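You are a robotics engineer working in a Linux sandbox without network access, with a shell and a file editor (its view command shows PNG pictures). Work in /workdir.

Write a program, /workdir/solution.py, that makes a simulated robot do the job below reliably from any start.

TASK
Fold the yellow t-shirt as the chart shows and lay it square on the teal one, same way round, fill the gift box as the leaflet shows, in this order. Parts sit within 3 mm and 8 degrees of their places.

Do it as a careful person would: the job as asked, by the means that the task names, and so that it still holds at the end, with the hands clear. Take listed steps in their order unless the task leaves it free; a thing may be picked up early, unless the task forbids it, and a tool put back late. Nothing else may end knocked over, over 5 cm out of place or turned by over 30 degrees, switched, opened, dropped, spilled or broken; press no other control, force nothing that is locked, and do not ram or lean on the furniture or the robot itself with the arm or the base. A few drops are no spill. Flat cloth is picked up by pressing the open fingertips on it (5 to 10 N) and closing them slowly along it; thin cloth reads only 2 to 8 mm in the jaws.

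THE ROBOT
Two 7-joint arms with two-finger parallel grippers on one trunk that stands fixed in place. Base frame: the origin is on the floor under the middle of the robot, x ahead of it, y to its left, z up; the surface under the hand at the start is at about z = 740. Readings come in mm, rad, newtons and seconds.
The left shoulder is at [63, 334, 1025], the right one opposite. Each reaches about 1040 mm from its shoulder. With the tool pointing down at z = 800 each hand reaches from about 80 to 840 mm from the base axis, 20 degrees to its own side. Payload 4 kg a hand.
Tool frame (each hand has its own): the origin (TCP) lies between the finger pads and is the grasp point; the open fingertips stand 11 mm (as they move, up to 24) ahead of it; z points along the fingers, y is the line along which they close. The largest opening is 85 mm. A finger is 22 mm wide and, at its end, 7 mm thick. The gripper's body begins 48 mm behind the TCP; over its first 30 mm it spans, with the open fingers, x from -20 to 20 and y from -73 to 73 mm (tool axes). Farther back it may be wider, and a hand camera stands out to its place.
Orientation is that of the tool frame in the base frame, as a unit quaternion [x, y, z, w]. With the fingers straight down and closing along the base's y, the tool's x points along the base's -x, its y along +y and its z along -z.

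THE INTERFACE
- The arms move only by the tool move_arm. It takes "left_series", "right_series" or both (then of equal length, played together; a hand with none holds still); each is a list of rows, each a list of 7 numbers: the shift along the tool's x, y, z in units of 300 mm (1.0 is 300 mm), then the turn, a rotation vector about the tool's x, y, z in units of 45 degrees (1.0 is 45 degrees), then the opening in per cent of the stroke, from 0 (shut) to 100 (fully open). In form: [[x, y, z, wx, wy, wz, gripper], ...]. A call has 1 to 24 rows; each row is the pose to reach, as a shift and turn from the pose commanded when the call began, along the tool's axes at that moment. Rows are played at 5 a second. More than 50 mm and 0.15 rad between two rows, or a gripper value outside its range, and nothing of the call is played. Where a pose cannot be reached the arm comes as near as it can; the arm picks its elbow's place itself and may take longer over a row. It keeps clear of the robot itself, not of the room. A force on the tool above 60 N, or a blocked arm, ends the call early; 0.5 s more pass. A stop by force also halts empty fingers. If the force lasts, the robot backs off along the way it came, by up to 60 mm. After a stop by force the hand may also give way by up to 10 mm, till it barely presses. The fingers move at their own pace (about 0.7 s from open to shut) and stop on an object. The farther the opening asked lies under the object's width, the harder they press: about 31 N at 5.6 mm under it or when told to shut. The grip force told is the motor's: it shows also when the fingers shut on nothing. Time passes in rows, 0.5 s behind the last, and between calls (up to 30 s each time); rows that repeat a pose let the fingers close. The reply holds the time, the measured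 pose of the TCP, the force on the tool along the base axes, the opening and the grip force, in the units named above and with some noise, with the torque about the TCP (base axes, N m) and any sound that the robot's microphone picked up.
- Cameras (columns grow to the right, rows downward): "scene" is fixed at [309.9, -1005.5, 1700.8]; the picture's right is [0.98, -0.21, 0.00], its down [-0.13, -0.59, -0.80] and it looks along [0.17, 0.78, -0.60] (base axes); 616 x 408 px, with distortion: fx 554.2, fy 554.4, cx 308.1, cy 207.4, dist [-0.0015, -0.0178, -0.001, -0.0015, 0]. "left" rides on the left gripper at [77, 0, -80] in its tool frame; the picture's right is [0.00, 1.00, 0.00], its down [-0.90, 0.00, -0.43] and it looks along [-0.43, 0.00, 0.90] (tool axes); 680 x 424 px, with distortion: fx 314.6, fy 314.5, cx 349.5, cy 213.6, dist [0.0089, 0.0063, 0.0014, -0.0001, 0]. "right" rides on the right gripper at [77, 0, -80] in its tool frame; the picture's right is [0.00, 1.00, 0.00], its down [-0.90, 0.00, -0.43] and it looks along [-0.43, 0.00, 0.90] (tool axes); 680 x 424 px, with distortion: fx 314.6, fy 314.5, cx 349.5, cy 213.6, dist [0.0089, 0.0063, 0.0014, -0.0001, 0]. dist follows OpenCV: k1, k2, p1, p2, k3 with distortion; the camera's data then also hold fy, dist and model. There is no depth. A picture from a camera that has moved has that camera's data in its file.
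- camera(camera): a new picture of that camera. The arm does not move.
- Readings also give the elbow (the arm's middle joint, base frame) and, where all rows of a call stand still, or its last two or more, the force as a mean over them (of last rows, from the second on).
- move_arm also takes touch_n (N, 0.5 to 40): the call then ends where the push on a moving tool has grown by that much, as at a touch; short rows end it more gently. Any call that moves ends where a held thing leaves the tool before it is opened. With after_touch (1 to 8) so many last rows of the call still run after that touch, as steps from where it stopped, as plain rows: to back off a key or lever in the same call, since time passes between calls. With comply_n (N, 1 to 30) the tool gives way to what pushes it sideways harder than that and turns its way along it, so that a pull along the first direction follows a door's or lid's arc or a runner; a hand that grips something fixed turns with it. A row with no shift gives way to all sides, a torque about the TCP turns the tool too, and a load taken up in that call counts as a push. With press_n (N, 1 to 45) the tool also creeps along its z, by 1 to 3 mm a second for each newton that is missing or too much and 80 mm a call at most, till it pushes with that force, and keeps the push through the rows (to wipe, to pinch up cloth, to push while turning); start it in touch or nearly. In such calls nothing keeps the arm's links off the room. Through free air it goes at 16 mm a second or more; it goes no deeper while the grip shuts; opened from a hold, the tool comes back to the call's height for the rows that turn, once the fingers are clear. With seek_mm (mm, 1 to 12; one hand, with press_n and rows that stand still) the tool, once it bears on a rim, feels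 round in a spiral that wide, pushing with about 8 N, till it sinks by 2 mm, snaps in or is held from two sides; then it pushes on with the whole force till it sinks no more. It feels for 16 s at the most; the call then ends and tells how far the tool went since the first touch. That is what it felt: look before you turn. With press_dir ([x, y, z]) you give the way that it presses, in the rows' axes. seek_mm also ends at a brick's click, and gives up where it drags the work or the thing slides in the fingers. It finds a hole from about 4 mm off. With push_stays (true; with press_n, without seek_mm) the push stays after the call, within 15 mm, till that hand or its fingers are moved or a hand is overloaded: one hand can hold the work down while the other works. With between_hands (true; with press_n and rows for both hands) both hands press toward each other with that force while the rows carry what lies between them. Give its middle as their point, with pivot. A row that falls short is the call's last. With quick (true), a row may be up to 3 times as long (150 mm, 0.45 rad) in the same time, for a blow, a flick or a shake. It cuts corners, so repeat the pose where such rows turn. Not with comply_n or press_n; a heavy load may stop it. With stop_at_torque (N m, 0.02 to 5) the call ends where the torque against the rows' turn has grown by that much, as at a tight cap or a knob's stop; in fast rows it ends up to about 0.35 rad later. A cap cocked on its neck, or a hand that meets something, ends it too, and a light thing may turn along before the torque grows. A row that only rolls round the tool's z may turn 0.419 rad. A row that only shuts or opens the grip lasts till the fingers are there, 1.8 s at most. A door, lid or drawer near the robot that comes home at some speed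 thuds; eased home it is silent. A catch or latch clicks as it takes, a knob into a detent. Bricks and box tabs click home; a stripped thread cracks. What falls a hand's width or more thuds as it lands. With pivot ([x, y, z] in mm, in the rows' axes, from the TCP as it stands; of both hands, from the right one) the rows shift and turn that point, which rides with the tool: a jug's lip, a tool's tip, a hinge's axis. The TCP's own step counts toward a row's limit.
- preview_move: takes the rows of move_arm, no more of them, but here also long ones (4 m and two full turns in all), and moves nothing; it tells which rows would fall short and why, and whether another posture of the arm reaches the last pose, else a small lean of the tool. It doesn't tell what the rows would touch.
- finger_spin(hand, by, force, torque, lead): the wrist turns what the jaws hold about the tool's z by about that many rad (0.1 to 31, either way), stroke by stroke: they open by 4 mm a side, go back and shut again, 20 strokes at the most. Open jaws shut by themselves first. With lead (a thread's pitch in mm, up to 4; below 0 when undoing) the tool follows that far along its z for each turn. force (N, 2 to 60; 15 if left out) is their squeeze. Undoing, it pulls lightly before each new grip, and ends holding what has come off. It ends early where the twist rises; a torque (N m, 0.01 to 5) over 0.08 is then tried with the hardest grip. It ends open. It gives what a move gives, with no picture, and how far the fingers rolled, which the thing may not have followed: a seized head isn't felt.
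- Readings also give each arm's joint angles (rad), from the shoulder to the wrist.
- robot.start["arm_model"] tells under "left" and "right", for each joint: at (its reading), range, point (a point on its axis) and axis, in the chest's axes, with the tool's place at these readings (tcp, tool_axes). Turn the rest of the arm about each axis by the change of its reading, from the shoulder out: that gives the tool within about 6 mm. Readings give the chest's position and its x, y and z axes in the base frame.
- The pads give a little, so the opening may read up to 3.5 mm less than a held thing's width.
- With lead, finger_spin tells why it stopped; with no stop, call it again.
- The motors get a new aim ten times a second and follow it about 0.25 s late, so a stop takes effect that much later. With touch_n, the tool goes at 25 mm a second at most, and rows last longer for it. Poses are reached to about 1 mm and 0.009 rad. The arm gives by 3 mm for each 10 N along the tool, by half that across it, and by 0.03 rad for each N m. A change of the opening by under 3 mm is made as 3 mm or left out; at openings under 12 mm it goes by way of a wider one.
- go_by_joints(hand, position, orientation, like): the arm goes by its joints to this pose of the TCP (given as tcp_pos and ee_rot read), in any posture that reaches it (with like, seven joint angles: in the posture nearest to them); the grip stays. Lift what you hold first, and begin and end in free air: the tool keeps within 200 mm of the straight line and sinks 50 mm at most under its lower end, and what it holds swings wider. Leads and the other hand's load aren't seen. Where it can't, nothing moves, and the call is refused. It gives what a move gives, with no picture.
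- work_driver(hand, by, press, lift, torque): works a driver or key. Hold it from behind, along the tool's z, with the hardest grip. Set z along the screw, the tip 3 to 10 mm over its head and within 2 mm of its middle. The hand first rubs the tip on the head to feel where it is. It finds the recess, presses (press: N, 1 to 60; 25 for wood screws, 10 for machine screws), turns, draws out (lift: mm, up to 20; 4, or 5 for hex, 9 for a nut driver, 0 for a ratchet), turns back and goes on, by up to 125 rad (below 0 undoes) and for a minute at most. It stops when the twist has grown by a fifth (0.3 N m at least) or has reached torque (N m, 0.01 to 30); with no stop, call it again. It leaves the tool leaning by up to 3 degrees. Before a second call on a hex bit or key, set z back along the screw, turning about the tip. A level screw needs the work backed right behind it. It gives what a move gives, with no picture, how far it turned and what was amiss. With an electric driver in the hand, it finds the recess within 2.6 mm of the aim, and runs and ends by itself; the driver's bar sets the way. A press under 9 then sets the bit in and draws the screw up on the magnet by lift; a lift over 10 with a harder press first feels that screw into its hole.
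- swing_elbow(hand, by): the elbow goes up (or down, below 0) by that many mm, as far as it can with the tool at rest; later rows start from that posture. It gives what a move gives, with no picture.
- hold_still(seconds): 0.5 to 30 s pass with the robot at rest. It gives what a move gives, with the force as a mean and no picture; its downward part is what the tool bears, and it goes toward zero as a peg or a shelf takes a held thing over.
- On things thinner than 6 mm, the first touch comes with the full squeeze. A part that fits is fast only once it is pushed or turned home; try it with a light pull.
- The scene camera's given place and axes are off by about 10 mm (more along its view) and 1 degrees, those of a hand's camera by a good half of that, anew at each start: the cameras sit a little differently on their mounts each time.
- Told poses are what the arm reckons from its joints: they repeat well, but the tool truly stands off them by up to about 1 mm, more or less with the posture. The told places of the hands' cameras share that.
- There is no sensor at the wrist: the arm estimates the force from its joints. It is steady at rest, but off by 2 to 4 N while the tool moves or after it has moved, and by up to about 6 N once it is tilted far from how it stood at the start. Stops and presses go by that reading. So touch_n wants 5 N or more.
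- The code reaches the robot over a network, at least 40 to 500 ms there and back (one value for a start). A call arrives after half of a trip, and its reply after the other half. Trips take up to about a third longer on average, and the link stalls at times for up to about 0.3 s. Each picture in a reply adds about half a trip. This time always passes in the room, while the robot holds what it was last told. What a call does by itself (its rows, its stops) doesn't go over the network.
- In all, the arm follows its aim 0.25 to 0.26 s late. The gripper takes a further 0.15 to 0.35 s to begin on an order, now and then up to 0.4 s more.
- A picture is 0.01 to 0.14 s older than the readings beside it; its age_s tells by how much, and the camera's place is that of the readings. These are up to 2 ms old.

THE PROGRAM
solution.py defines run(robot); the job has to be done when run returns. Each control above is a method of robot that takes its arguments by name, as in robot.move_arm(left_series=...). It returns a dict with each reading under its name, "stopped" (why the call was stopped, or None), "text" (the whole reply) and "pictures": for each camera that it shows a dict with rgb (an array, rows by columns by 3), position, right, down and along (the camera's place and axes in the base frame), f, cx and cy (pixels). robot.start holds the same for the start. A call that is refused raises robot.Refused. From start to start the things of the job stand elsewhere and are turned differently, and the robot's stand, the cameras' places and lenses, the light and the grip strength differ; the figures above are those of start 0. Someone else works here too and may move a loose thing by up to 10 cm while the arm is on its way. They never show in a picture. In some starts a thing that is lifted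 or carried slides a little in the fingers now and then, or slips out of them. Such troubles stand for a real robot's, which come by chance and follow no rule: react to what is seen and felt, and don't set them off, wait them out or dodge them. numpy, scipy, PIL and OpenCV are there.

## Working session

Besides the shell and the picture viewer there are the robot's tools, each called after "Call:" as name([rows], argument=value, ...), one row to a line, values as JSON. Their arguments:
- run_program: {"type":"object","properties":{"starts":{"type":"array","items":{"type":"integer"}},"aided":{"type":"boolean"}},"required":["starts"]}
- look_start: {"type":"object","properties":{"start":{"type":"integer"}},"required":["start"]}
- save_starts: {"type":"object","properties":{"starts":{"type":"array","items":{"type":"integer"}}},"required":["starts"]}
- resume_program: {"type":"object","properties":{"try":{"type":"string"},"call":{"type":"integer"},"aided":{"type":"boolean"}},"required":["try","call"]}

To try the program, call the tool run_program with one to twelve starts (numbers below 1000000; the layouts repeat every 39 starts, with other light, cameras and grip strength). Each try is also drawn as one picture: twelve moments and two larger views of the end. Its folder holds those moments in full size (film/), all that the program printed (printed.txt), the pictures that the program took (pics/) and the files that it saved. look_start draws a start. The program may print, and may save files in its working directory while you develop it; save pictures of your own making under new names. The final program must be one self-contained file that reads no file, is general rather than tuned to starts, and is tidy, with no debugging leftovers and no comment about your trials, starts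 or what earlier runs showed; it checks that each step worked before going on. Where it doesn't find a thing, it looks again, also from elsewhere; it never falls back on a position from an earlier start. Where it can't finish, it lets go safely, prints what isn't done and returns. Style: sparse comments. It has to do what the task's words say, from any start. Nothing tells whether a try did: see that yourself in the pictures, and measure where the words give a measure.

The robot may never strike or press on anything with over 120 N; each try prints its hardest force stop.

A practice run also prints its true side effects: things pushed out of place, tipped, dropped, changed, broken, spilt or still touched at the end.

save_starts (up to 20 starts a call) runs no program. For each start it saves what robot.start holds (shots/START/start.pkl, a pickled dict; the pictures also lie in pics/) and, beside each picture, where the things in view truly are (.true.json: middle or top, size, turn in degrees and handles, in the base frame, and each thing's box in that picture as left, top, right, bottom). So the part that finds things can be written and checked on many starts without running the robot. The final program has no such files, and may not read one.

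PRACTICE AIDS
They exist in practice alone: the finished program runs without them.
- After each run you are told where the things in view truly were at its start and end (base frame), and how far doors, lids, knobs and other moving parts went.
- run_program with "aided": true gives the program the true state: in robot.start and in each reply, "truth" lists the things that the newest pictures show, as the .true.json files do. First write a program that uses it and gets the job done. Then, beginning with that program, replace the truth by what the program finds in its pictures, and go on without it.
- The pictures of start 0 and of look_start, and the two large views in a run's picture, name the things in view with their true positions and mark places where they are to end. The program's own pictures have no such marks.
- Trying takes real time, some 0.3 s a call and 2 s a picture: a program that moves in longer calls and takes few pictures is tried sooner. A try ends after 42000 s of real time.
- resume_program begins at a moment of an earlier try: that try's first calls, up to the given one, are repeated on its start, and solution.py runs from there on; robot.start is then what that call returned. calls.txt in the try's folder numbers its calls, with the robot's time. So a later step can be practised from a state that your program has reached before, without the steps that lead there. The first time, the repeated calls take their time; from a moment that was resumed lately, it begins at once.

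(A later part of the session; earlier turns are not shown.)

```bash
cd /workdir && cat fin/3_*.py fin/4_*.py
```

```text
# The box and its parts

def block(x, y, z, radius=0.0):
    corners = np.array(list(itertools.product((-1, 1), repeat=3)), float)
    if not radius:
        return corners * vec(x, y, z) / 2
    ball = np.array([unit(v) for v in itertools.product((0, 1), repeat=3) if any(v)]) * radius
    return (corners[:, None] * (vec(x, y, z) / 2 - radius + ball)).reshape(-1, 3)


def drum(diameter, low, high):
    return np.array([heading(a) * diameter / 2 + z * UP for z in (low, high) for a in range(0, 360, 15)])


# In a part's own frame the jaws close along y. pocket and yaw are in the box's frame; hold is the fingertips' height.
Part = namedtuple("Part", "name colour size solids label round pocket yaw hold squeeze")
PARTS = (
    Part("glasses case", (122, 14), (125, 50, 38), [block(124, 49, 38, 13)], [], False, (57.7, -106.6), 0, 22, 6),
    Part("strap tin", None, (40, 40, 34), [drum(40, 5, 17)], [], True, (-39.9, -80.8), 0, 21.5, 6),
    Part("mist bottle", (59, 22), (28, 28, 86), [drum(27.5, -43, -13), drum(27.5, 11, 17), drum(19, 17, 43)],
         [drum(27.5, -13, 11)], True, (-39.9, -137.5), 0, 40, 5),
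    Part("wipes box", (214, 15), (24, 42, 60), [block(24, 42, 60)], [], False, (-97.6, -131.5), 0, 36, 2.2),
    Part("sun stick", (-46, 19), (22, 22, 62), [drum(22, -31, -2), drum(22, 23, 31)], [drum(22, -2, 23)], True, (-97.6, -75.9), 90, 38, 5),
)
BOX_SIZE, FLOOR, FOAM, RIM, TEAL_TOP = (262, 332), TABLE + 4, TABLE + 23.2, TABLE + 28, TABLE + 25


def standing(pose):
    return pose.rot.apply(UP)[2] > 0.9


def squat(part):
    return part.size[0] > 2 * part.size[2]


def height(part, rot):
    return abs(rot.apply(part.size)[2])


def part_mask(view, part):
    return view.colour(*part.colour) if part.colour else view.neutral()


def silhouette(view, part, pose):
    """The part's colour as it would cover the picture: a window of the picture and the cover in it."""
    solids = [(pose.p + pose.rot.apply(solid), shade) for group, shade in ((part.solids, 255), (part.label, 0)) for solid in group]
    solids.sort(key=lambda entry: -np.linalg.norm(entry[0].mean(0) - view.eye))
    hulls = [cv2.convexHull(view.project(solid).astype(np.float32))[:, 0] for solid, _ in solids]
    size = np.array(view.grey.shape[::-1])
    low = np.clip(np.vstack(hulls).min(0) - 8, 0, size - 1).astype(int)
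    high = np.clip(np.vstack(hulls).max(0) + 9, low + 1, size).astype(int)
    cover = np.zeros((high - low)[::-1], np.uint8)
    for hull, (_, shade) in zip(hulls, solids):
        inset = hull - 0.6 * np.sign(hull - hull.mean(0))
        cv2.fillConvexPoly(cover, np.rint((inset - low) * 16).astype(np.int32), shade, cv2.LINE_AA, 4)
    return np.s_[low[1]:high[1], low[0]:high[0]], cover / np.float32(255)


def match(view, mask, part, pose):
    """How well the part in this pose explains the mask, from 0 to 1."""
    window, cover = silhouette(view, part, pose)
    shared = float(np.sum(cover * mask[window]))
    return shared / (cover.sum() + mask[window].sum() - shared + 1e-6)


def fit_part(view, mask, part, place, start, steps):
    """The pose place(x) in which the part covers the mask best, and how well."""
    def misfit(x):
        window, cover = silhouette(view, part, place(x))
        return -float(np.sum(cover * (mask[window] - 0.3)))

    simplex = np.vstack([start, start + np.diag(steps)])
    pose = place(minimize(misfit, start, method="Nelder-Mead", options={"initial_simplex": simplex, "xatol": 0.05, "fatol": 0.5}).x)
    return pose, match(view, mask, part, pose)


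def rests(part):
    """The ways in which the part can lie, upright first, each with the part's shape as it shows then."""
    yield Rot.identity(), part
    if not squat(part):
        yield Rot.from_euler("y", 90, degrees=True), part if part.colour else part._replace(solids=[drum(37, -17, 17)])
    if not part.round:
        yield Rot.from_euler("x", 90, degrees=True), part


def label_up(view, part, pose):
    """The lying part's pose, turned end for end if its white label shows in the lower half."""
    axis, top = pose.rot.apply(UP), pose.p + UP * height(part, pose.rot) / 2
    band = np.multiply.outer(np.linspace(3, 11, 9), axis)[:, None] + np.multiply.outer(np.linspace(-7, 7, 15), np.cross(UP, axis))
    upper, lower = (np.percentile(view.sample(view.rgb.min(2), top + k * band), 85) for k in (1, -1))
    return Pose(pose.p, turned(180) * pose.rot) if lower > 1.1 * upper and not part.label else pose


def find_part(view, part, support):
    """The part's pose and the quality of the match. support gives the height of what is under a place, or None."""
    mask, best = part_mask(view, part) * view.clear(), (None, 0)
    joined = morph(mask > 0.5, cv2.MORPH_CLOSE, 2 * int((5500 if part.label else 600) / (view.eye[2] - TABLE)) + 3)
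    for blob in blobs(joined, 25):
        rows, columns = np.nonzero(blob)
        floor = support(view.on_plane([columns.mean(), rows.mean()], TABLE + part.size[2] / 2)[0])
        if floor is None:
            continue
        for k, (rest, shape) in enumerate(rests(part)):
            z = floor + height(part, rest) / 2
            middle = view.on_plane([columns.mean(), rows.mean()], z)[0, :2]

            def place(x):
                return Pose(at(x, z), turned(x[2]) * rest if len(x) > 2 else rest)

            if 0.3 < len(rows) / (silhouette(view, shape, place(middle))[1].sum() + 1) < 4:
                starts = [middle] if part.round and k == 0 else [np.r_[middle, yaw] for yaw in range(0, 360 if part.label else 180, 60)]
                for start in starts:
                    pose, quality = fit_part(view, mask, shape, place, start, (4, 4, 20)[:len(start)])
                    best = max(best, (pose, quality * (0.93 if k else 1)), key=lambda found: found[1])
    return (label_up(view, part, best[0]), best[1]) if best[0] and not standing(best[0]) else best


def seated(view, box, part):
    """Whether the part shows down in its pocket rather than on the foam."""
    def matching(foot):
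        middle = foot + part.size[2] / 2
        shape = part._replace(solids=[np.maximum(solid, (-np.inf, -np.inf, FOAM - middle)) for solid in part.solids])
        return match(view, part_mask(view, part), shape, Pose(box.point(*part.pocket, middle), turned(box.yaw)))

    return matching(FLOOR) > max(matching(FOAM), 0.35)


def rim(middle, size, z, round_, brighter):
    """Points round a rim in the box's frame, each with a second one along the rim and a third on its brighter side."""
    x, y = np.array(size[:2]) / 2 + 0.55
    if round_:
        spots = [(heading(a) * x, a) for a in range(0, 360, 12)]
    else:
        spots = [(heading(a) * out + heading(a + 90) * u, a)
                 for a, out, half in ((0, x, y), (90, y, x), (180, x, y), (270, y, x)) for u in np.arange(4 - half, half - 3, 5)]
    return np.array([(p, p + heading(a + 90), p + brighter * heading(a)) for p, a in spots]) + at(middle, z)


def find_box(view):
    """The box's frame, in which red walls show all round and white foam on the right, or None."""
    red, white = morph(view.colour(*RED) > 0.5, cv2.MORPH_CLOSE, 3), view.neutral()
    near_red = morph(red, cv2.MORPH_DILATE, 3).astype(np.float32)
    walls = rim((0, 0), np.subtract(BOX_SIZE, 6), RIM, False, 1)[:, 0].T
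    foam = rim((0, -106.6), (235, 92), FOAM, False, 1)[:, 0].T

    def likeness(box):
        return view.sample(near_red, box.point(*walls)[None]).mean() + view.sample(white, box.point(*foam)[None]).mean()

    boxes = []
    for blob in blobs(red, 300)[:4]:
        middle, size, angle = cv2.minAreaRect(view.on_plane(np.argwhere(blob)[:, ::-1], RIM)[:, :2].astype(np.float32))
        for quarter, corner in itertools.product(range(4), itertools.product((0, 1, -1), repeat=2)):
            yaw = wrap(angle + 90 * quarter)
            boxes.append(Frame(Frame(middle, yaw).point(*(np.roll(size, quarter) - BOX_SIZE) * corner / 2, 0), yaw))
    box = max(boxes, key=likeness, default=None)
    return box if box and likeness(box) > 1.1 else None


def fit_box(view, box, empty):
    """The box's frame from the edges of the foam and its empty pockets, and how many of their points agree with it."""
    rims = [rim(part.pocket, part.size, FOAM - 2, part.round, 1) for part in empty] + [rim((0, -106.6), (251.5, 108.4), FOAM, False, -1)]
    rims = np.concatenate(rims)
    rims = rims[view.sample(view.clear(), box.point(*rims[:, 0].T)[None])[0] > 0.9].transpose(1, 0, 2)
    if rims.shape[1] < 30:
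        return box, 0
    pivot = rims[0].mean(0) * (1, 1, 0)
    image = cv2.GaussianBlur(np.log(view.grey + 10), (0, 0), 0.7)

    def frame(x):
        yaw = box.yaw + x[2]
        return Frame(box.point(*pivot) + at(x, 0) - turned(yaw).apply(pivot), yaw)

    def seen(x, k=0):
        return view.project(frame(x).point(*rims[k].T))

    x = np.zeros(3)
    across = edge_normals(seen(x), seen(x, 1), seen(x, 2))
    gy, gx = np.gradient(cv2.GaussianBlur(image, (0, 0), 1.3))

    def contrast(x):
        u, v = np.rint(seen(x)).astype(int).clip(0, np.array(image.shape[::-1]) - 1).T
        return np.minimum(gx[v, u] * across[:, 0] + gy[v, u] * across[:, 1], 0.04).sum()

    x = max((vec(dx, dy, 0) for dx in np.arange(-9, 9.1, 1.5) for dy in np.arange(-9, 9.1, 1.5)), key=contrast)
    for reach in (4, 2.5, 2):
        hits, rise = edge_near(image, seen(x), across, reach)

        def misses(x):
            return np.sum((seen(x) - hits) * across, 1) * (rise > 0.025)

        x = least_squares(lambda x: np.r_[misses(x), 0.3 * x[2]], x, loss="cauchy", f_scale=0.7).x
    return frame(x), int(np.sum((rise > 0.025) & (np.abs(misses(x)) < 0.8)))


# The arms

class Arms:
    """Moves the hands in the base frame. A goal is a position, an orientation and an opening; None keeps each."""

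    def __init__(self, robot):
        self.robot, self.state = robot, robot.start
        self.pose = {hand: self.measured(hand) for hand in HANDS}
        self.opening = dict.fromkeys(HANDS, 100)
        self.optics = dict.fromkeys(HANDS, ())

    def measured(self, hand):
        return Pose(np.array(self.state[hand + "_tcp_pos"], float), Rot.from_quat(self.state[hand + "_ee_rot"]))

    def width(self, hand):
        return float(self.state[hand + "_gripper_width"])

    def picture(self, hand):
        return self.robot.camera(camera=hand)["pictures"][hand]

    def look(self, hand):
        return View(self.picture(hand), *self.optics[hand])

    def series(self, paths):
        def row(start, p, rot, opening):
            back = start.rot.inv()
            return np.r_[back.apply(p - start.p) / 300, (back * rot).as_rotvec() / (math.pi / 4), opening].tolist()

        return {hand + "_series": [row(self.pose[hand], *goal) for goal in path] for hand, path in paths.items()}

    def possible(self, paths):
        return "every row is in reach" in self.robot.preview_move(**self.series(paths))["text"]

    def play(self, paths, **options):
        """Plays a list of goals for each hand. True if a touch that was asked for ended them."""
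        for first in range(0, len(next(iter(paths.values()))), 24):
            piece = {hand: path[first:first + 24] for hand, path in paths.items()}
            self.state = self.robot.move_arm(**self.series(piece), **options)
            trouble = self.state["stopped"] or ("out of reach" in self.state["text"] and "a pose was out of reach")
            for hand, path in piece.items():
                self.pose[hand] = self.measured(hand) if trouble or "press_n" in options else Pose(*path[-1][:2])
                self.opening[hand] = path[-1][2]
            if trouble and not options:
                raise Fault(trouble)
            if trouble:
                return True
        return False

    def go(self, goals, step=45, wait=0, **options):
        ends, n = {}, 1
        for hand, goal in goals.items():
            now = (*self.pose[hand], self.opening[hand])
            ends[hand] = [old if new is None else new for old, new in itertools.zip_longest(now, goal)]
            way = Rot.concatenate([now[1]] + [rot for _, rot in between(hand, now, ends[hand], 8)])
            turn = 8 * (way[:-1].inv() * way[1:]).magnitude().max()
            n = max(n, math.ceil(np.linalg.norm(ends[hand][0] - now[0]) / step), math.ceil(turn / 0.14))
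        return self.play({hand: [(*pose, end[2]) for pose in between(hand, self.pose[hand], end, n)] + [end] * wait
                          for hand, end in ends.items()}, **options)

    def move(self, hand, p=None, rot=None, opening=None, **options):
        return self.go({hand: (p, rot, opening)}, **options)

    def shift(self, hands, by, opening=None, **options):
        return self.go({hand: (self.pose[hand].p + by, None, opening) for hand in hands}, **options)

    def grip(self, hands, opening):
        self.play({hand: [(*self.pose[hand], opening)] for hand in hands})

    def rise(self, z):
        """Brings the hands that are lower straight up to z."""
        goals = {hand: eased(hand, at(p, z), rot) for hand, (p, rot) in self.pose.items() if p[2] < z - 1}
        if goals:
            self.go(goals)

    def home(self, hand, p, rot):
        """Goes to the pose by the joints, into the posture with the elbow up."""
        upper, elbow, wrist = planar_joints(hand, p, math.degrees(np.linalg.norm(posture(hand, p, rot)[1])))
        like = [-SIDE[hand] * math.radians(outward(hand, p)), upper, 0, elbow, 0, wrist, 0]
        try:
            self.state = self.robot.go_by_joints(hand=hand, position=p.tolist(), orientation=rot.as_quat().tolist(), like=like)
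        except self.robot.Refused:
            self.move(hand, p, rot)
        self.pose[hand] = self.measured(hand) if self.state["stopped"] else Pose(p, rot)

    def travel(self, goals):
        """Goes through free air, and sets right an arm whose elbow has wandered."""
        try:
            self.go(goals, wait=1)
            astray = [hand for hand in goals if abs(self.state[hand + "_joint angles"][2]) > 0.55]
        except Fault:
            astray = goals
        for hand in astray:
            self.home(hand, *goals[hand][:2])

    def unload(self):
        """Sets down whatever the hands still hold, right under them, and brings them up."""
        for hand in HANDS:
            if self.width(hand) > 0.3 and self.state[hand + "_grasp_force"] > 3:
                p, rot = self.pose[hand]
                self.move(hand, at(p, TABLE + 45), easy(hand, at(p, TABLE + 45), posture(hand, p, rot)[0]), step=5, touch_n=7)
                self.grip([hand], min(self.width(hand) / 0.85 + 25, 100))
        self.rise(TABLE + 175)
```

```bash
cd /workdir && cat fin/5_*.py
```

```text
# The table

GRID = np.stack(np.meshgrid(np.arange(150, 950, 5.0), np.arange(-800, 850, 5.0), TABLE, indexing="ij"), -1)[:, :, 0]
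LOOKOUTS = ((560, 0), (520, -130), (560, 150), (460, 0))
NEAR, TRAVEL = TABLE + 140, TABLE + 175


def park(hand):
    return vec(380, 540 * SIDE[hand], 1040), down(20 * SIDE[hand])


def radius(hand, p):
    return np.linalg.norm((p - shoulder(hand))[..., :2], axis=-1)


class Bench:
    """What has been seen of the table: its edges, the box, the loose parts and the room between them."""

    def __init__(self, arms):
        self.arms, self.box, self.parts, self.middle = arms, None, {}, 0.0
        pictures = {hand: [arms.robot.start["pictures"][hand]] for hand in HANDS}
        for x, go in ((500, arms.home), (560, arms.move)):
            for hand, goal in self.lookouts(x, 0).items():
                go(hand, *goal[:2])
                pictures[hand].append(arms.picture(hand))
        for hand, taken in pictures.items():
            arms.optics[hand] = mount_error(taken), colour_cast(View(taken[-1]))
        self.survey([])

    def lookouts(self, x, aside):
        return {hand: (*gaze(vec(x, k * max(k * y, 70), 1380), vec(640, y, TABLE)), 100)
                for hand, k in SIDE.items() for y in [self.middle + aside + 165 * k]}

    def support(self, p):
        """The height on which a loose part would rest at p, or None where none can be."""
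        s, t = self.box.local(p)
        if abs(s) < BOX_SIZE[0] / 2 and abs(t) < BOX_SIZE[1] / 2:
            return FOAM if t < -50 else TEAL_TOP + 18
        return TABLE if p[0] > self.front and s < 200 and t > -520 and p[1] < self.end else None

    def survey(self, wanted, first=0):
        """Looks from above, and again from elsewhere till the box and the wanted parts are found."""
        self.arms.rise(TRAVEL)
        self.parts, box = {}, None
        for x, aside in np.roll(LOOKOUTS, -first, 0):
            self.arms.travel(self.lookouts(x, aside))
            views = [self.arms.look(hand) for hand in HANDS]
            if not box:
                box = next(filter(None, map(find_box, views[::-1])), None)
                if not box:
                    continue
                self.box = box
                self.map(views)
            for part in wanted:
                pose, quality = max((find_part(view, part, self.support) for view in views), key=lambda found: found[1])
                if quality > 0.42:
                    self.parts.setdefault(part.name, pose)
            if len(self.parts) == len(wanted):
                break
        if not box:
            raise Fault("the box was not found")
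        self.middle = box.origin[1] + 50

    def map(self, views):
        bare = np.max([view.sample(view.table() * view.clear(), GRID) for view in views], 0) > 0.5
        bare = blobs(morph(bare, cv2.MORPH_OPEN, 5), 0)[0]
        self.front = np.percentile(GRID[bare.argmax(0)[bare.any(0)], 0, 0], 15)
        self.end = np.percentile(GRID[0, -1 - bare[:, ::-1].argmax(1)[bare.any(1)], 1], 70)
        self.room = 5 * cv2.distanceTransform(np.pad(bare, 1).astype(np.uint8), cv2.DIST_L2, 5)[1:-1, 1:-1]
        self.line = float(np.clip(250, self.box.origin[1] + BOX_SIZE[1] / 2 + 197, self.end - 250))

    def clearance(self, points, part):
        """How far the points are from the box's walls and from the parts other than this one."""
        things = [self.box.point(*rim((0, 0), BOX_SIZE, RIM, False, 1)[:, 0].T)]
        things += [pose.p + pose.rot.apply(np.vstack(other.solids) * (scale, 1, scale)) for other in PARTS for scale in (1, 0.6, 0.2)
                   for name, pose in self.parts.items() if name == other.name != part.name]
        return cKDTree(np.vstack(things)[:, :2]).query(points[..., :2])[0]

    def free_spot(self, hand, part, needed, limit=np.inf):
        """A place with this much room, right of the limit if may be, that this hand and the right one reach."""
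        room = np.minimum(self.room + max(needed - 110, 0), self.clearance(GRID, part))
        cost = 6 * np.maximum(needed - room, 0) + 2 * np.maximum(GRID[..., 1] - limit, 0) + 0.1 * np.abs(radius("right", GRID) - 450)
        cost += 1e4 * ((np.abs(radius(hand, GRID) - 480) > 200) | (np.abs(radius("right", GRID) - 480) > 200) | (np.minimum(room, self.room) < 40))
        if cost.min() >= 1e4:
            raise Fault("there is no free place for the " + part.name)
        return GRID.reshape(-1, 3)[cost.argmin()]


# Handling the parts

def grip_height(part, lean):
    """The TCP's height over the foot of a part that it holds. The fingertips come forward as the jaws close."""
    ahead = 24 - 13 * (part.size[1] / 85) ** 2.7
    return part.hold + ahead * math.cos(math.radians(lean)) + 11 * math.sin(math.radians(lean))


def least_lean(hand, p, yaw):
    return next((lean for lean in range(0, 40, 3) if all(reaches(hand, at(p, z), down(yaw, lean)) for z in (TABLE + 45, NEAR))), 0)


def grip_yaw(bench, hand, part, pose):
    out = outward(hand, pose.p)
    if not (standing(pose) and part.round):
        return out + wrap(bearing(pose.rot.apply(vec(1, 0, 0) if standing(pose) or squat(part) else UP)) - out, 180)

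    def freedom(yaw):
        fingers = pose.p + np.outer([-35, -15, 15, 35] + np.repeat([-0.5, 0.5], 2) * part.size[1], heading(yaw + 90))
        return min(bench.clearance(fingers, part).min(), 35) - 0.02 * abs(yaw - out)

    return max(out + np.arange(-90, 91, 15), key=freedom)


def finger_room(bench, hand, part):
    """The part's width between the jaws, and the room for a finger on its tighter side."""
    pose = bench.parts[part.name]
    across = heading(grip_yaw(bench, hand, part, pose) + 90)
    width = part.size[0] if part.round else np.abs(pose.rot.inv().apply(across)) @ part.size
    return width, bench.clearance(pose.p + np.outer((-0.5, 0.5), width * across), part).min()


def hover(arms, hand, p, rot, z, opening=None):
    """Goes over p at the height z, or as high as the arm reaches there."""
    z = next((h for h in np.arange(z, TABLE + 105, -5) if reaches(hand, at(p, h), rot)), z)
    arms.move(hand, at(p, z), rot, opening, wait=1)


def lower(arms, hand, p, step, force=7):
    """True if the hand met something on its way to p."""
    return arms.move(hand, p, step=step, touch_n=force)


def inspect(bench, hand, part, lean=0):
    """Looks at the part from straight above. Returns its pose and the lean in which the hand reaches it."""
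    arms, pose = bench.arms, bench.parts[part.name]
    for _ in range(4):
        yaw, expected = grip_yaw(bench, hand, part, pose), pose.p
        lean = max(lean, least_lean(hand, expected, yaw))
        hover(arms, hand, expected, down(yaw, lean), NEAR + (bench.support(expected) or TABLE) - TABLE, 100)
        pose, quality = find_part(arms.look(hand), part, lambda p: bench.support(p) if np.linalg.norm(p - expected) < 170 else None)
        if quality < 0.5:
            break
        bench.parts[part.name] = pose
        if np.linalg.norm(pose.p - expected) < 12:
            return pose, lean
    raise Fault("the %s is not where it was seen" % part.name)


def holding(arms, hand, width):
    return -4 < arms.width(hand) - width < 3 and arms.state[hand + "_grasp_force"] > 2


def clamp(arms, hand, part, width):
    """Shuts the jaws on the part gently, and a little tighter if they hardly press."""
    arms.grip([hand], (width - part.squeeze) / 0.85)
    if arms.state[hand + "_grasp_force"] < 5:
        arms.grip([hand], (width + 4) / 0.85)
        arms.grip([hand], (width - part.squeeze - 1) / 0.85)


def grasp(bench, hand, part, p, rot):
    """Comes down to p with the jaws round the part, shuts them and lifts. False if the part is not in them."""
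    arms, (width, room) = bench.arms, finger_room(bench, hand, part)
    opening = (width + 2 * np.clip(room - 11, 4, 12)) / 0.85
    arms.move(hand, p + UP * (part.size[2] - part.hold + 22), rot, opening)
    if not lower(arms, hand, p, 5):
        clamp(arms, hand, part, width)
    held = holding(arms, hand, width)
    if not held:
        arms.grip([hand], opening)
    hover(arms, hand, arms.pose[hand].p, rot, TRAVEL)
    return held


def let_go(arms, hand, part, by):
    arms.grip([hand], (arms.width(hand) + by) / 0.85)
    p, rot = arms.pose[hand]
    arms.move(hand, p - rot.apply(UP) * (part.size[2] - part.hold + 12), step=15)
    hover(arms, hand, arms.pose[hand].p, rot, NEAR)


def put(arms, hand, part, p, rot):
    """Carries the part over p, lowers the TCP to p and lets go."""
    hover(arms, hand, p, rot, TRAVEL)
    arms.move(hand, p + 22 * UP, step=30)
    lower(arms, hand, p + 0.3 * UP, 3)
    let_go(arms, hand, part, 18)


def stand_up(bench, hand, part):
    """Lays a fallen part in a free place, crosswise to the arm, and tips it upright there."""
    arms, pose = bench.arms, bench.parts[part.name]
    foot = bearing(-pose.rot.apply(UP))
    level = max(height(part, pose.rot) / 2 + 12, 27)
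    yaw, spot = grip_yaw(bench, hand, part, pose), bench.free_spot(hand, part, 170)
    if not grasp(bench, hand, part, pose.p + UP * (level - height(part, pose.rot) / 2), down(yaw)):
        return
    across = outward(hand, spot) - 90 * SIDE[hand]
    put(arms, hand, part, at(spot, TABLE + level), down(outward(hand, spot) + wrap(across + yaw - foot - outward(hand, spot))))
    bench.parts[part.name] = Pose(at(spot, pose.p[2]), turned(across - foot) * pose.rot)
    pose = inspect(bench, hand, part)[0]
    if standing(pose):
        return
    foot = across + wrap(bearing(pose.rot.apply(UP)) - across, 180)
    above = min(part.hold + 20, part.size[2] + 2)
    p = at(pose.p + heading(foot) * (part.size[2] / 2 - above), max(pose.p[2] + 10, TABLE + 25))
    hover(arms, hand, p, down(foot, 55), NEAR)
    if grasp(bench, hand, part, p, down(foot, 55)):
        put(arms, hand, part, at(pose.p, TABLE + above), down(foot, -35))
        bench.parts[part.name] = Pose(at(pose.p, TABLE + part.size[2] / 2), turned(foot))


def lay_flat(bench, hand, part):
    """Takes a part that stands on its narrow side to a free place, and sets it down there leaning past its balance."""
    pose, spot = bench.parts[part.name], bench.free_spot(hand, part, 170)
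    out = outward(hand, spot)
    if grasp(bench, hand, part, pose.p + 24 * UP, down(grip_yaw(bench, hand, part, pose))):
        put(bench.arms, hand, part, spot + 42 * UP, down(out, 48, out - 90 * SIDE[hand]))
        bench.parts[part.name] = Pose(spot + UP * part.size[2] / 2, turned(out))


def drag(bench, hand, part, lean):
    """Draws a low part by its top toward its freer side."""
    arms, pose = bench.arms, bench.parts[part.name]
    yaw, top = grip_yaw(bench, hand, part, pose), pose.p + UP * height(part, pose.rot) / 2

    def room(way):
        return bench.clearance(pose.p + np.outer((20, 45, 70), way), part).min() if bench.support(pose.p + 90 * way) else -1

    arms.move(hand, *tips(top + 15 * UP, down(yaw, lean)), 0, wait=3)
    lower(arms, hand, arms.pose[hand].p - 19 * UP, 3)
    arms.shift([hand], 40 * max(heading(yaw + 90), heading(yaw - 90), key=room), step=5, press_n=7)
    hover(arms, hand, *arms.pose[hand], NEAR)


def take(bench, hand, part, lean=0):
    """Grips the part upright and lifts it. Returns the lean of the grip."""
    bench.arms.travel({other: park(other) for other in HANDS if other != hand})
    for attempt in range(5):
        pose, lean = inspect(bench, hand, part, lean)
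        p = pose.p + UP * (grip_height(part, lean) - part.size[2] / 2)
        if attempt < 2 and height(part, pose.rot) < 55 and finger_room(bench, hand, part)[1] < 13:
            drag(bench, hand, part, lean)
        elif not standing(pose):
            (lay_flat if squat(part) else stand_up)(bench, hand, part)
        elif grasp(bench, hand, part, p, down(grip_yaw(bench, hand, part, pose), lean)):
            return lean
    raise Fault("the %s could not be gripped" % part.name)


def set_aside(bench, hand, part, lean):
    spot = bench.free_spot(hand, part, 55 + max(part.size[:2]) / 2, bench.line - 330)
    put(bench.arms, hand, part, spot + grip_height(part, lean) * UP, down((outward(hand, spot) + outward("right", spot)) / 2, lean))


def clear_table(bench):
    """Moves the loose parts out of the room that the shirt needs."""
    faults = 0
    for _ in range(14):
        bench.survey(PARTS, faults)
        edges = {part.name: bench.parts[part.name].p[1] + max(part.size[:2]) / 2 for part in PARTS if part.name in bench.parts}
        part = max(PARTS, key=lambda part: edges.get(part.name, -np.inf))
        if edges.get(part.name, -np.inf) < bench.line - 285:
            return
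        hand = "right" if radius("right", bench.parts[part.name].p) < 680 else "left"
        try:
            set_aside(bench, hand, part, take(bench, hand, part))
        except Fault as fault:
            faults += 1
            print("While clearing the table:", fault)
            bench.arms.unload()
            if faults == 3:
                break
    raise Fault("the table could not be cleared")


def sight_box(bench, part, empty, lean):
    """Measures the box from beside the pocket and from over it, with the part in the right hand. True if it was seen."""
    arms, fits = bench.arms, []
    for aside, z in (((-50, -70), TRAVEL), ((0, 0), RIM + 40 + grip_height(part, lean))):
        p = bench.box.point(*np.add(part.pocket, aside), 0)
        hover(arms, "right", p, down(bench.box.yaw + part.yaw, lean), TRAVEL)
        hover(arms, "right", p, down(bench.box.yaw + part.yaw, lean), z)
        fits.append(fit_box(arms.look("right"), bench.box, empty))
        best, agreeing = max(fits, key=lambda fit: fit[1])
        if agreeing > 55:
            alike = [box.origin for box, count in fits if count > 55 and np.linalg.norm(box.origin - best.origin) < 2.5]
            bench.box = Frame(np.mean(alike, 0), best.yaw)
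    return agreeing > 55


def seat(bench, part, lean):
    """Lets the part down into its pocket, feeling for it if need be. True if it is in."""
    arms, hand = bench.arms, "right"
    home = bench.box.point(*part.pocket, FLOOR + 0.5 + grip_height(part, lean))
    arms.move(hand, home + 34 * UP, down(bench.box.yaw + part.yaw, lean), step=15, wait=1)
    for force in (7, 11, 11):
        if not lower(arms, hand, home, 2.5, force) or arms.pose[hand].p[2] < home[2] + 5:
            break
    if not holding(arms, hand, part.size[1]):
        arms.grip([hand], (part.size[1] + 8) / 0.85)
        lower(arms, hand, home, 2.5)
        clamp(arms, hand, part, part.size[1])
    elif arms.pose[hand].p[2] > home[2] + 7:
        p, rot = arms.pose[hand]
        arms.play({hand: [(p, rot, arms.opening[hand])] * 3}, press_n=8, seek_mm=6, press_dir=rot.inv().apply(-UP).tolist())
    return arms.pose[hand].p[2] < home[2] + 7 and holding(arms, hand, part.size[1])


def insert(bench, part, empty):
    arms, hand = bench.arms, "right"
    if part.name not in bench.parts:
        raise Fault("the %s was not found" % part.name)
    if radius(hand, bench.parts[part.name].p) > 700:
        set_aside(bench, "left", part, take(bench, "left", part))
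        return False
    lean = take(bench, hand, part, least_lean(hand, bench.box.point(*part.pocket, 0), bench.box.yaw + part.yaw))
    if not (sight_box(bench, part, empty, lean) and seat(bench, part, lean)):
        hover(arms, hand, *arms.pose[hand], TRAVEL)
        if holding(arms, hand, part.size[1]):
            set_aside(bench, hand, part, lean)
        raise Fault("the %s did not go into its pocket" % part.name)
    let_go(arms, hand, part, 8)
    return part.colour is None or seated(arms.look(hand), bench.box, part)


def fill_box(bench, remaining):
    """Puts the parts in their pockets in the leaflet's order, and takes them off the list as they go in."""
    for part in list(remaining):
        for attempt in range(6):
            try:
                bench.survey(remaining, attempt)
                if insert(bench, part, remaining):
                    remaining.remove(part)
                    break
            except Fault as fault:
                print("While filling the box:", fault)
                bench.arms.unload()
        else:
            return
```

```bash
cd /workdir && cat fin/6_*.py fin/7_*.py
```

```text
# Seeing the shirt. In its own frame s runs from the collar to the hem, with the origin half way.

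HALF_LENGTH, HALF_WIDTH = 220, 155
CUFFS = (56, 14), (97, 28)  # width and depth that show of a gathered sleeve and of a flat one


class Outline(Frame):
    """The yellow shirt's silhouette in a frame on the table."""
    SPAN = 400

    def __init__(self, view, origin, yaw, z=TABLE + 4):
        super().__init__(origin, yaw)
        self.view = view
        self.grid = self.point(*np.mgrid[-self.SPAN:self.SPAN, -self.SPAN:self.SPAN], z)
        self.yellow = view.sample(view.colour(*YELLOW), self.grid) > 0.7
        contours = cv2.findContours(morph(self.yellow, cv2.MORPH_OPEN, 5), cv2.RETR_EXTERNAL, cv2.CHAIN_APPROX_NONE)[0]
        contour = max(contours, key=cv2.contourArea, default=None)
        if contour is None or cv2.contourArea(contour) < 12000:
            raise Fault("the yellow shirt was not found")
        self.mask = cv2.drawContours(np.zeros(self.yellow.shape, np.uint8), [contour], -1, 1, -1)
        self.edge = contour[:, 0, ::-1].astype(float) - self.SPAN
        self.middle = self.point(*(np.argwhere(self.mask).mean(0) - self.SPAN), TABLE)

    def covers(self, points):
        s, t = np.moveaxis(np.rint(points).astype(int).clip(-self.SPAN, self.SPAN - 1) + self.SPAN, -1, 0)
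        return self.mask[s, t]

    def border(self, axis, sign, low, high):
        """The outermost points along one axis, for each millimetre of the other one from low to high."""
        edge = self.edge[(self.edge[:, 1 - axis] >= low) & (self.edge[:, 1 - axis] <= high)]
        if not len(edge):
            raise Fault("the shirt does not lie as expected")
        places = np.unique(edge[:, 1 - axis])
        return places, np.array([sign * (sign * edge[edge[:, 1 - axis] == place, axis]).max() for place in places])

    def side(self, sign, s, half=12):
        return float(np.median(self.border(1, sign, s - half, s + half)[1]))

    def end(self, sign, t=0, half=50):
        return float(np.median(self.border(0, sign, t - half, t + half)[1]))

    def print_area(self):
        """How much of the dark print shows, in square millimetres."""
        return int(morph(morph(self.mask, cv2.MORPH_ERODE, 9) & ~self.yellow, cv2.MORPH_OPEN, 5).sum())

    def change(self, view, p):
        """The share of the place round p that looks different in a later view."""
        near = p + np.stack(np.mgrid[-34:35:2, -34:35:2, 2:3], -1)[:, :, 0]
        cloth, bare = (view.sample(image, near) > 0.5 for image in (view.colour(*YELLOW), view.table()))
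        return float(np.where(self.covers(self.local(near)), bare & ~cloth, cloth).mean())

    def flat(self):
        """Whether the shirt, seen in its own frame, is spread out from hem to collar with both sleeves out."""
        return (self.mask.sum() > 128000 and self.edge[:, 0].min() < 22 - HALF_LENGTH
                and all(k * self.side(k, -120, 30) > HALF_WIDTH + 20 for k in (1, -1)))

    def cuffs(self, width, depth):
        """For places on the outline: how unlike the square end of a sleeve each is, where it is and its inward bearing."""
        a, d = np.mgrid[-width / 2 - 10:width / 2 + 11:2, -10:depth + 1:2]
        inside, beside = (np.abs(a) < width / 2 - 3) & (d > 1), (np.abs(a) > width / 2 + 3) & (d > 1)
        corners = inside & (np.abs(a) > width / 2 - 10) & (d < 9)
        edge, found = uniform_filter1d(self.edge, 13, 0, mode="wrap"), []
        for p, chord in list(zip(edge, np.roll(edge, -14, 0) - np.roll(edge, 14, 0)))[::2]:
            inward = bearing(chord) + 90
            cloth = self.covers(p + a[..., None] * heading(inward - 90)[:2] + d[..., None] * heading(inward)[:2])
            misfit = 2 - cloth[inside].mean() - cloth[corners].mean() + cloth[beside].mean() + cloth[d < -1].mean()
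            found.append((misfit, self.point(*p, TABLE), self.yaw + inward))
        return found

    def body(self):
        """The outline in the shirt's own frame if its hem lies spread out on the far side, else None."""
        d, t = np.mgrid[-18:130:4, -200:201:4]

        def fit(yaw):
            frame = Frame((0, 0), yaw)
            s, across = frame.local(np.c_[self.edge, 0 * self.edge[:, 0]]).T
            sides = across[np.abs(s - s.max() + 75) < 50]
            frame = Frame(frame.point(s.max() - 3 - HALF_LENGTH, (sides.min() + sides.max()) / 2, 0), yaw)
            cloth = self.covers(frame.point(HALF_LENGTH - d, t, 0)[..., :2])
            return np.mean(cloth != ((d > 0) & (np.abs(t) < HALF_WIDTH))), frame

        misfit, frame = min(map(fit, range(-40, 41, 2)), key=lambda found: found[0])
        if misfit < 0.07:
            return Outline(self.view, self.point(*frame.origin), self.yaw + frame.yaw).squared().squared()
        return None

    def squared(self):
        hem = self.end(1, half=80)
        axis = np.mean([np.polyfit(*self.border(1, k, hem - 220, hem - 40), 1) for k in (1, -1)], 0)
        origin = self.point(hem - HALF_LENGTH, np.polyval(axis, hem - HALF_LENGTH), 0)
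        return Outline(self.view, origin, wrap(self.yaw + math.degrees(math.atan(axis[0]))))


# Handling cloth

CLOTH = TABLE + 2.5
Grip = namedtuple("Grip", "p rot slide")
Plan = namedtuple("Plan", "cost grip path")


def overlook(bench, target, z=1370, yaw=0, level=TABLE + 4):
    """The shirt's outline as the left hand sees it from this height."""
    eye = vec(np.clip(target[0] - 20, 400, 560 + 0.6 * (1370 - z)), np.clip(target[1], 60, 560), z)
    aside = vec(bench.front + 220, min(eye[1], bench.line) - 400, 1040), down(40)
    bench.arms.travel({"left": (*gaze(eye, at(target, TABLE)), 100), "right": (*aside, 100)})
    return Outline(bench.arms.look("left"), target, yaw, level)


def stances(hand, points, closing):
    """Orientations with a level closing line in which the hand reaches the points, each with a cost."""
    out = outward(hand, np.mean(points, 0))
    for skew in range(-165, 181, 15):
        yaw = closing + 90 + skew
        if abs(wrap(yaw - out)) <= 115:
            leans = [lean for lean in range(-24, 65, 4) if all(reaches(hand, *tips(p, down(yaw, lean))) for p in points)]
            for lean in leans:
                if (lean - min(leans, key=abs)) % 12 == 0:
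                    yield abs(wrap(skew, 180)) + 0.4 * abs(lean) + 2 * max(lean - 48, 0) + 0.1 * abs(wrap(yaw - out)), down(yaw, lean)


def choose(arms, options):
    """The cheapest plans, one for each hand, that are in reach and keep the arms apart."""
    def way(hand, plan):
        p, rot, _ = plan.grip
        return between(hand, arms.pose[hand], tips(p + 45 * UP, rot), 8) + [tips(p, rot)] + plan.path[1::2]

    ranked = {hand: [(plan, way(hand, plan)) for plan in sorted(plans, key=lambda plan: plan.cost)[:24]] for hand, plans in options.items()}
    previews = 0
    for chosen in sorted(itertools.product(*ranked.values()), key=lambda chosen: sum(plan.cost for plan, _ in chosen)):
        plans, ways = (dict(zip(options, column)) for column in zip(*chosen))
        if all(gap(*poses) > 35 for poses in zip(*(ways.get(hand, itertools.repeat(arms.pose[hand])) for hand in HANDS))):
            if arms.possible({hand: [(*pose, 40) for pose in poses] for hand, poses in ways.items()}):
                return plans
            previews += 1
            if previews == 25:
                break
    raise Fault("the shirt cannot be reached where it lies")


def closing_line(rot, inward):
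    line = unit(at(rot.apply([0, 1, 0]), 0))
    return line if line @ inward > 0 else -line


def corner_grip(shirt, k, rot, z=CLOTH):
    """A grip on a far corner, with the outer finger just off the cloth."""
    side = shirt.side(k, shirt.end(1) - 30)
    tip = shirt.point(shirt.end(1, side - 25 * k, 12), side, z)
    back, across = -shirt.along, -k * shirt.left
    line = closing_line(rot, back + across)
    return Grip(tip + sum(max(28 * line @ way, 14 - 5 * line @ way) * way for way in (back, across)) - 15 * line, rot, 15 * line)


def fingertips(arms, hand):
    p, rot = arms.pose[hand]
    return p - tips(np.zeros(3), rot)[0]


def has_cloth(arms, hand):
    return arms.opening[hand] == 0 and arms.width(hand) > 0.7


def check_hold(arms, hands, fault=Fault):
    if not all(has_cloth(arms, hand) for hand in hands):
        raise fault("the shirt is not in the fingers")


def weak(arms, hands, force):
    return [hand for hand in hands if arms.state[hand + "_grasp_force"] < force]


def squeeze(arms, hands):
    if weak(arms, hands, 12):
        arms.play({hand: [(*arms.pose[hand], opening) for opening in (4, 0)] for hand in weak(arms, hands, 12)})


def nip(arms, grips, opening):
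    """Sets the open fingertips on the cloth, and shuts them while the hands slide."""
    arms.go({hand: tips(grip.p, grip.rot) for hand, grip in grips.items()}, step=20)
    if any(grip.slide.any() for grip in grips.values()):
        arms.play({hand: [(*tips(grip.p + grip.slide * k / 3, grip.rot), opening * max(2 - k, 0) / 3) for k in range(4)]
                   for hand, grip in grips.items()})
    else:
        arms.grip(grips, 0)
    arms.shift(grips, 6 * UP)
    squeeze(arms, grips)


def pinch(arms, shirt, plans, opening=40, force=9):
    """Takes the planned grips. A hand that gets no hold of this force takes its grip again a little deeper."""
    grips = {hand: plan.grip for hand, plan in plans.items()}
    arms.go({hand: (*tips(grip.p + 45 * UP, grip.rot), opening) for hand, grip in grips.items()})
    if max(shirt.change(arms.look(hand), grip.p) for hand, grip in grips.items()) > 0.3:
        raise Missed("the shirt is not where it was seen")
    nip(arms, grips, opening)
    again = {hand: grip._replace(p=grip.p + 4 * unit(shirt.middle - grip.p) - UP) for hand, grip in grips.items()
             if weak(arms, [hand], force) or not has_cloth(arms, hand)}
    if again:
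        arms.grip(again, opening)
        arms.go({hand: tips(grip.p + 25 * UP, grip.rot) for hand, grip in again.items()})
        nip(arms, again, opening)
    check_hold(arms, grips, Missed)


def splayed(hand, rot, angle):
    """Leans the wrist away from the other hand."""
    return Rot.from_euler("x", -angle * SIDE[hand], degrees=True) * rot


def carrying(x, y, z, half, yaws):
    """Poses with the fingertips at x and z, either side of y."""
    places = {hand: vec(x, y + SIDE[hand] * half, z) for hand in yaws}
    rots = {hand: splayed(hand, easy(hand, p + 24 * UP, yaws[hand]), 6) for hand, p in places.items()}
    return {hand: (p - rots[hand].apply(24 * UP), rots[hand]) for hand, p in places.items()}


def carry(arms, goals, **options):
    arms.go(goals, **options)
    check_hold(arms, [hand for hand in goals if arms.opening[hand] == 0])


def leave(arms, hands, sweep, opening=40):
    """Lets go and sweeps the open fingers over the edge, which lays it flat."""
    arms.grip(hands, opening)
    arms.go({hand: eased(hand, arms.pose[hand].p + sweep, arms.pose[hand].rot) for hand in hands}, step=20)
    arms.rise(max(arms.pose[hand].p[2] for hand in hands) + 70)


def put_down(bench):
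    """Frees both hands. What they hold in the air, one of them draws out over the table first."""
    arms = bench.arms
    hand, other = sorted(HANDS, key=lambda hand: not has_cloth(arms, hand))
    aloft = has_cloth(arms, hand) and arms.pose[hand].p[2] > TABLE + 110
    arms.grip([other] if aloft else HANDS, 45)
    arms.rise(TRAVEL)
    if aloft:
        arms.travel({other: park(other)})
        for x, z in ((380, 1200), (170, TABLE + 50)):
            p = vec(bench.front + x, bench.line - 70, z)
            arms.move(hand, p, easy(hand, p, outward(hand, p)))
        leave(arms, [hand], np.zeros(3))


# Spreading the shirt out

HANG, VIEWS = vec(590, 300, 1120), (55, 82, 110)


def side_view(angle):
    """A level view of the hanging shirt's lower end. The hand lies on its side, which keeps the arm high."""
    rot = down(angle - 100, 52, angle - 10)
    return HANG - 230 * heading(angle) + 30 * UP - rot.apply(CAMERA_AT), rot


def hang_up(arms, shirt, p, inward):
    p = at(p + 6 * heading(inward), CLOTH)
    plans = choose(arms, {"left": [Plan(cost, Grip(p, rot, np.zeros(3)), []) for cost, rot in stances("left", [p], inward + 90)]})
    pinch(arms, shirt, plans)
    yaw = posture("left", *arms.pose["left"])[0]
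    carry(arms, {"left": (at(p, 1000), easy("left", at(p, 1000), yaw))})
    carry(arms, {"left": (HANG + vec(-35, 0, 430), down(-10, 75, 0)), "right": side_view(VIEWS[0])}, wait=12)


def lowest_tip(arms):
    """Of the tips that hang lowest, the one on the right hand's side, carved out of three silhouettes; or None."""
    cells = HANG + np.stack(np.mgrid[-90:91:3, -90:91:3, -90:120:3], -1).reshape(61, -1, 3)
    cloth = np.ones(cells.shape[:2], bool)
    for angle in VIEWS:
        arms.move("right", *side_view(angle), wait=1)
        view = arms.look("right")
        silhouettes = blobs(morph(view.colour(*YELLOW) > 0.5, cv2.MORPH_CLOSE, 5), 400)
        cloth &= view.sample(np.sum(silhouettes + [0 * view.grey], 0, np.float32), cells) > 0.5
        if cloth.sum() < 30:
            return None
    rank = cells[cloth] @ vec(0, 0.4, 1)
    return cells[cloth][rank < np.sort(rank)[3] + 9].mean(0)


def catch_tip(arms):
    for _ in range(5):
        tip = lowest_tip(arms)
        if tip is None:
            if arms.pose["left"].p[2] < HANG[2] + 280:
                break
            carry(arms, {"left": (arms.pose["left"].p - 90 * UP,)}, wait=6)
            continue
        before = tip - vec(0, 110, -15)
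        arms.move("right", before, down(90, 80), 55)
        arms.move("right", tip + vec(0, 12, 6), step=35, wait=1)
        arms.grip(["right"], 0)
        if has_cloth(arms, "right"):
            return squeeze(arms, HANDS)
        arms.move("right", before, opening=100)
        arms.move("right", *side_view(VIEWS[-1]))
    raise Fault("the lower end of the hanging shirt could not be caught")


def lay_by_tips(bench):
    """Draws the shirt out over the table between the hands. Returns a point beyond the right one's tip."""
    arms, yaws = bench.arms, {"left": -90, "right": 90}
    half = float(np.clip(np.linalg.norm(fingertips(arms, "left") - fingertips(arms, "right")) / 2 + 3, 135, 200))
    carry(arms, {"left": (vec(600, bench.line + 0.75 * half, 1130 + 0.85 * half), down(-90, 30, -20)),
                 "right": (vec(600, bench.line - 0.75 * half, 1130), down(90, 45, 70))})
    for x, z, wait in ((520, 1076, 2), (490, 996, 0), (220, 806, 0), (120, 766, 0)):
        carry(arms, carrying(bench.front + x, bench.line, z, half, yaws), step=40, wait=wait)
    leave(arms, HANDS, np.zeros(3), 50)
    return vec(bench.front + x - 30, bench.line - half - 70, TABLE)


def lay_by_hem(bench, body):
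    arms = bench.arms
    plans = choose(arms, {hand: [Plan(cost, corner_grip(body, k, rot), [])
                                 for cost, rot in stances(hand, [corner_grip(body, k, down(0)).p], body.yaw + 30 * k)]
                          for hand, k in SIDE.items()})
    pinch(arms, body, plans)
    half = np.linalg.norm(fingertips(arms, "left") - fingertips(arms, "right")) / 2 + 1
    yaws = {hand: posture(hand, *arms.pose[hand])[0] - body.yaw for hand in HANDS}
    for x, z, wait in ((290, 980, 0), (35, 1185, 4), (np.clip(725 - bench.front, 450, 500), 762, 0)):
        carry(arms, carrying(bench.front + x, bench.line, z, half, yaws), step=40, wait=wait)
    leave(arms, HANDS, vec(35, 0, -8))
```

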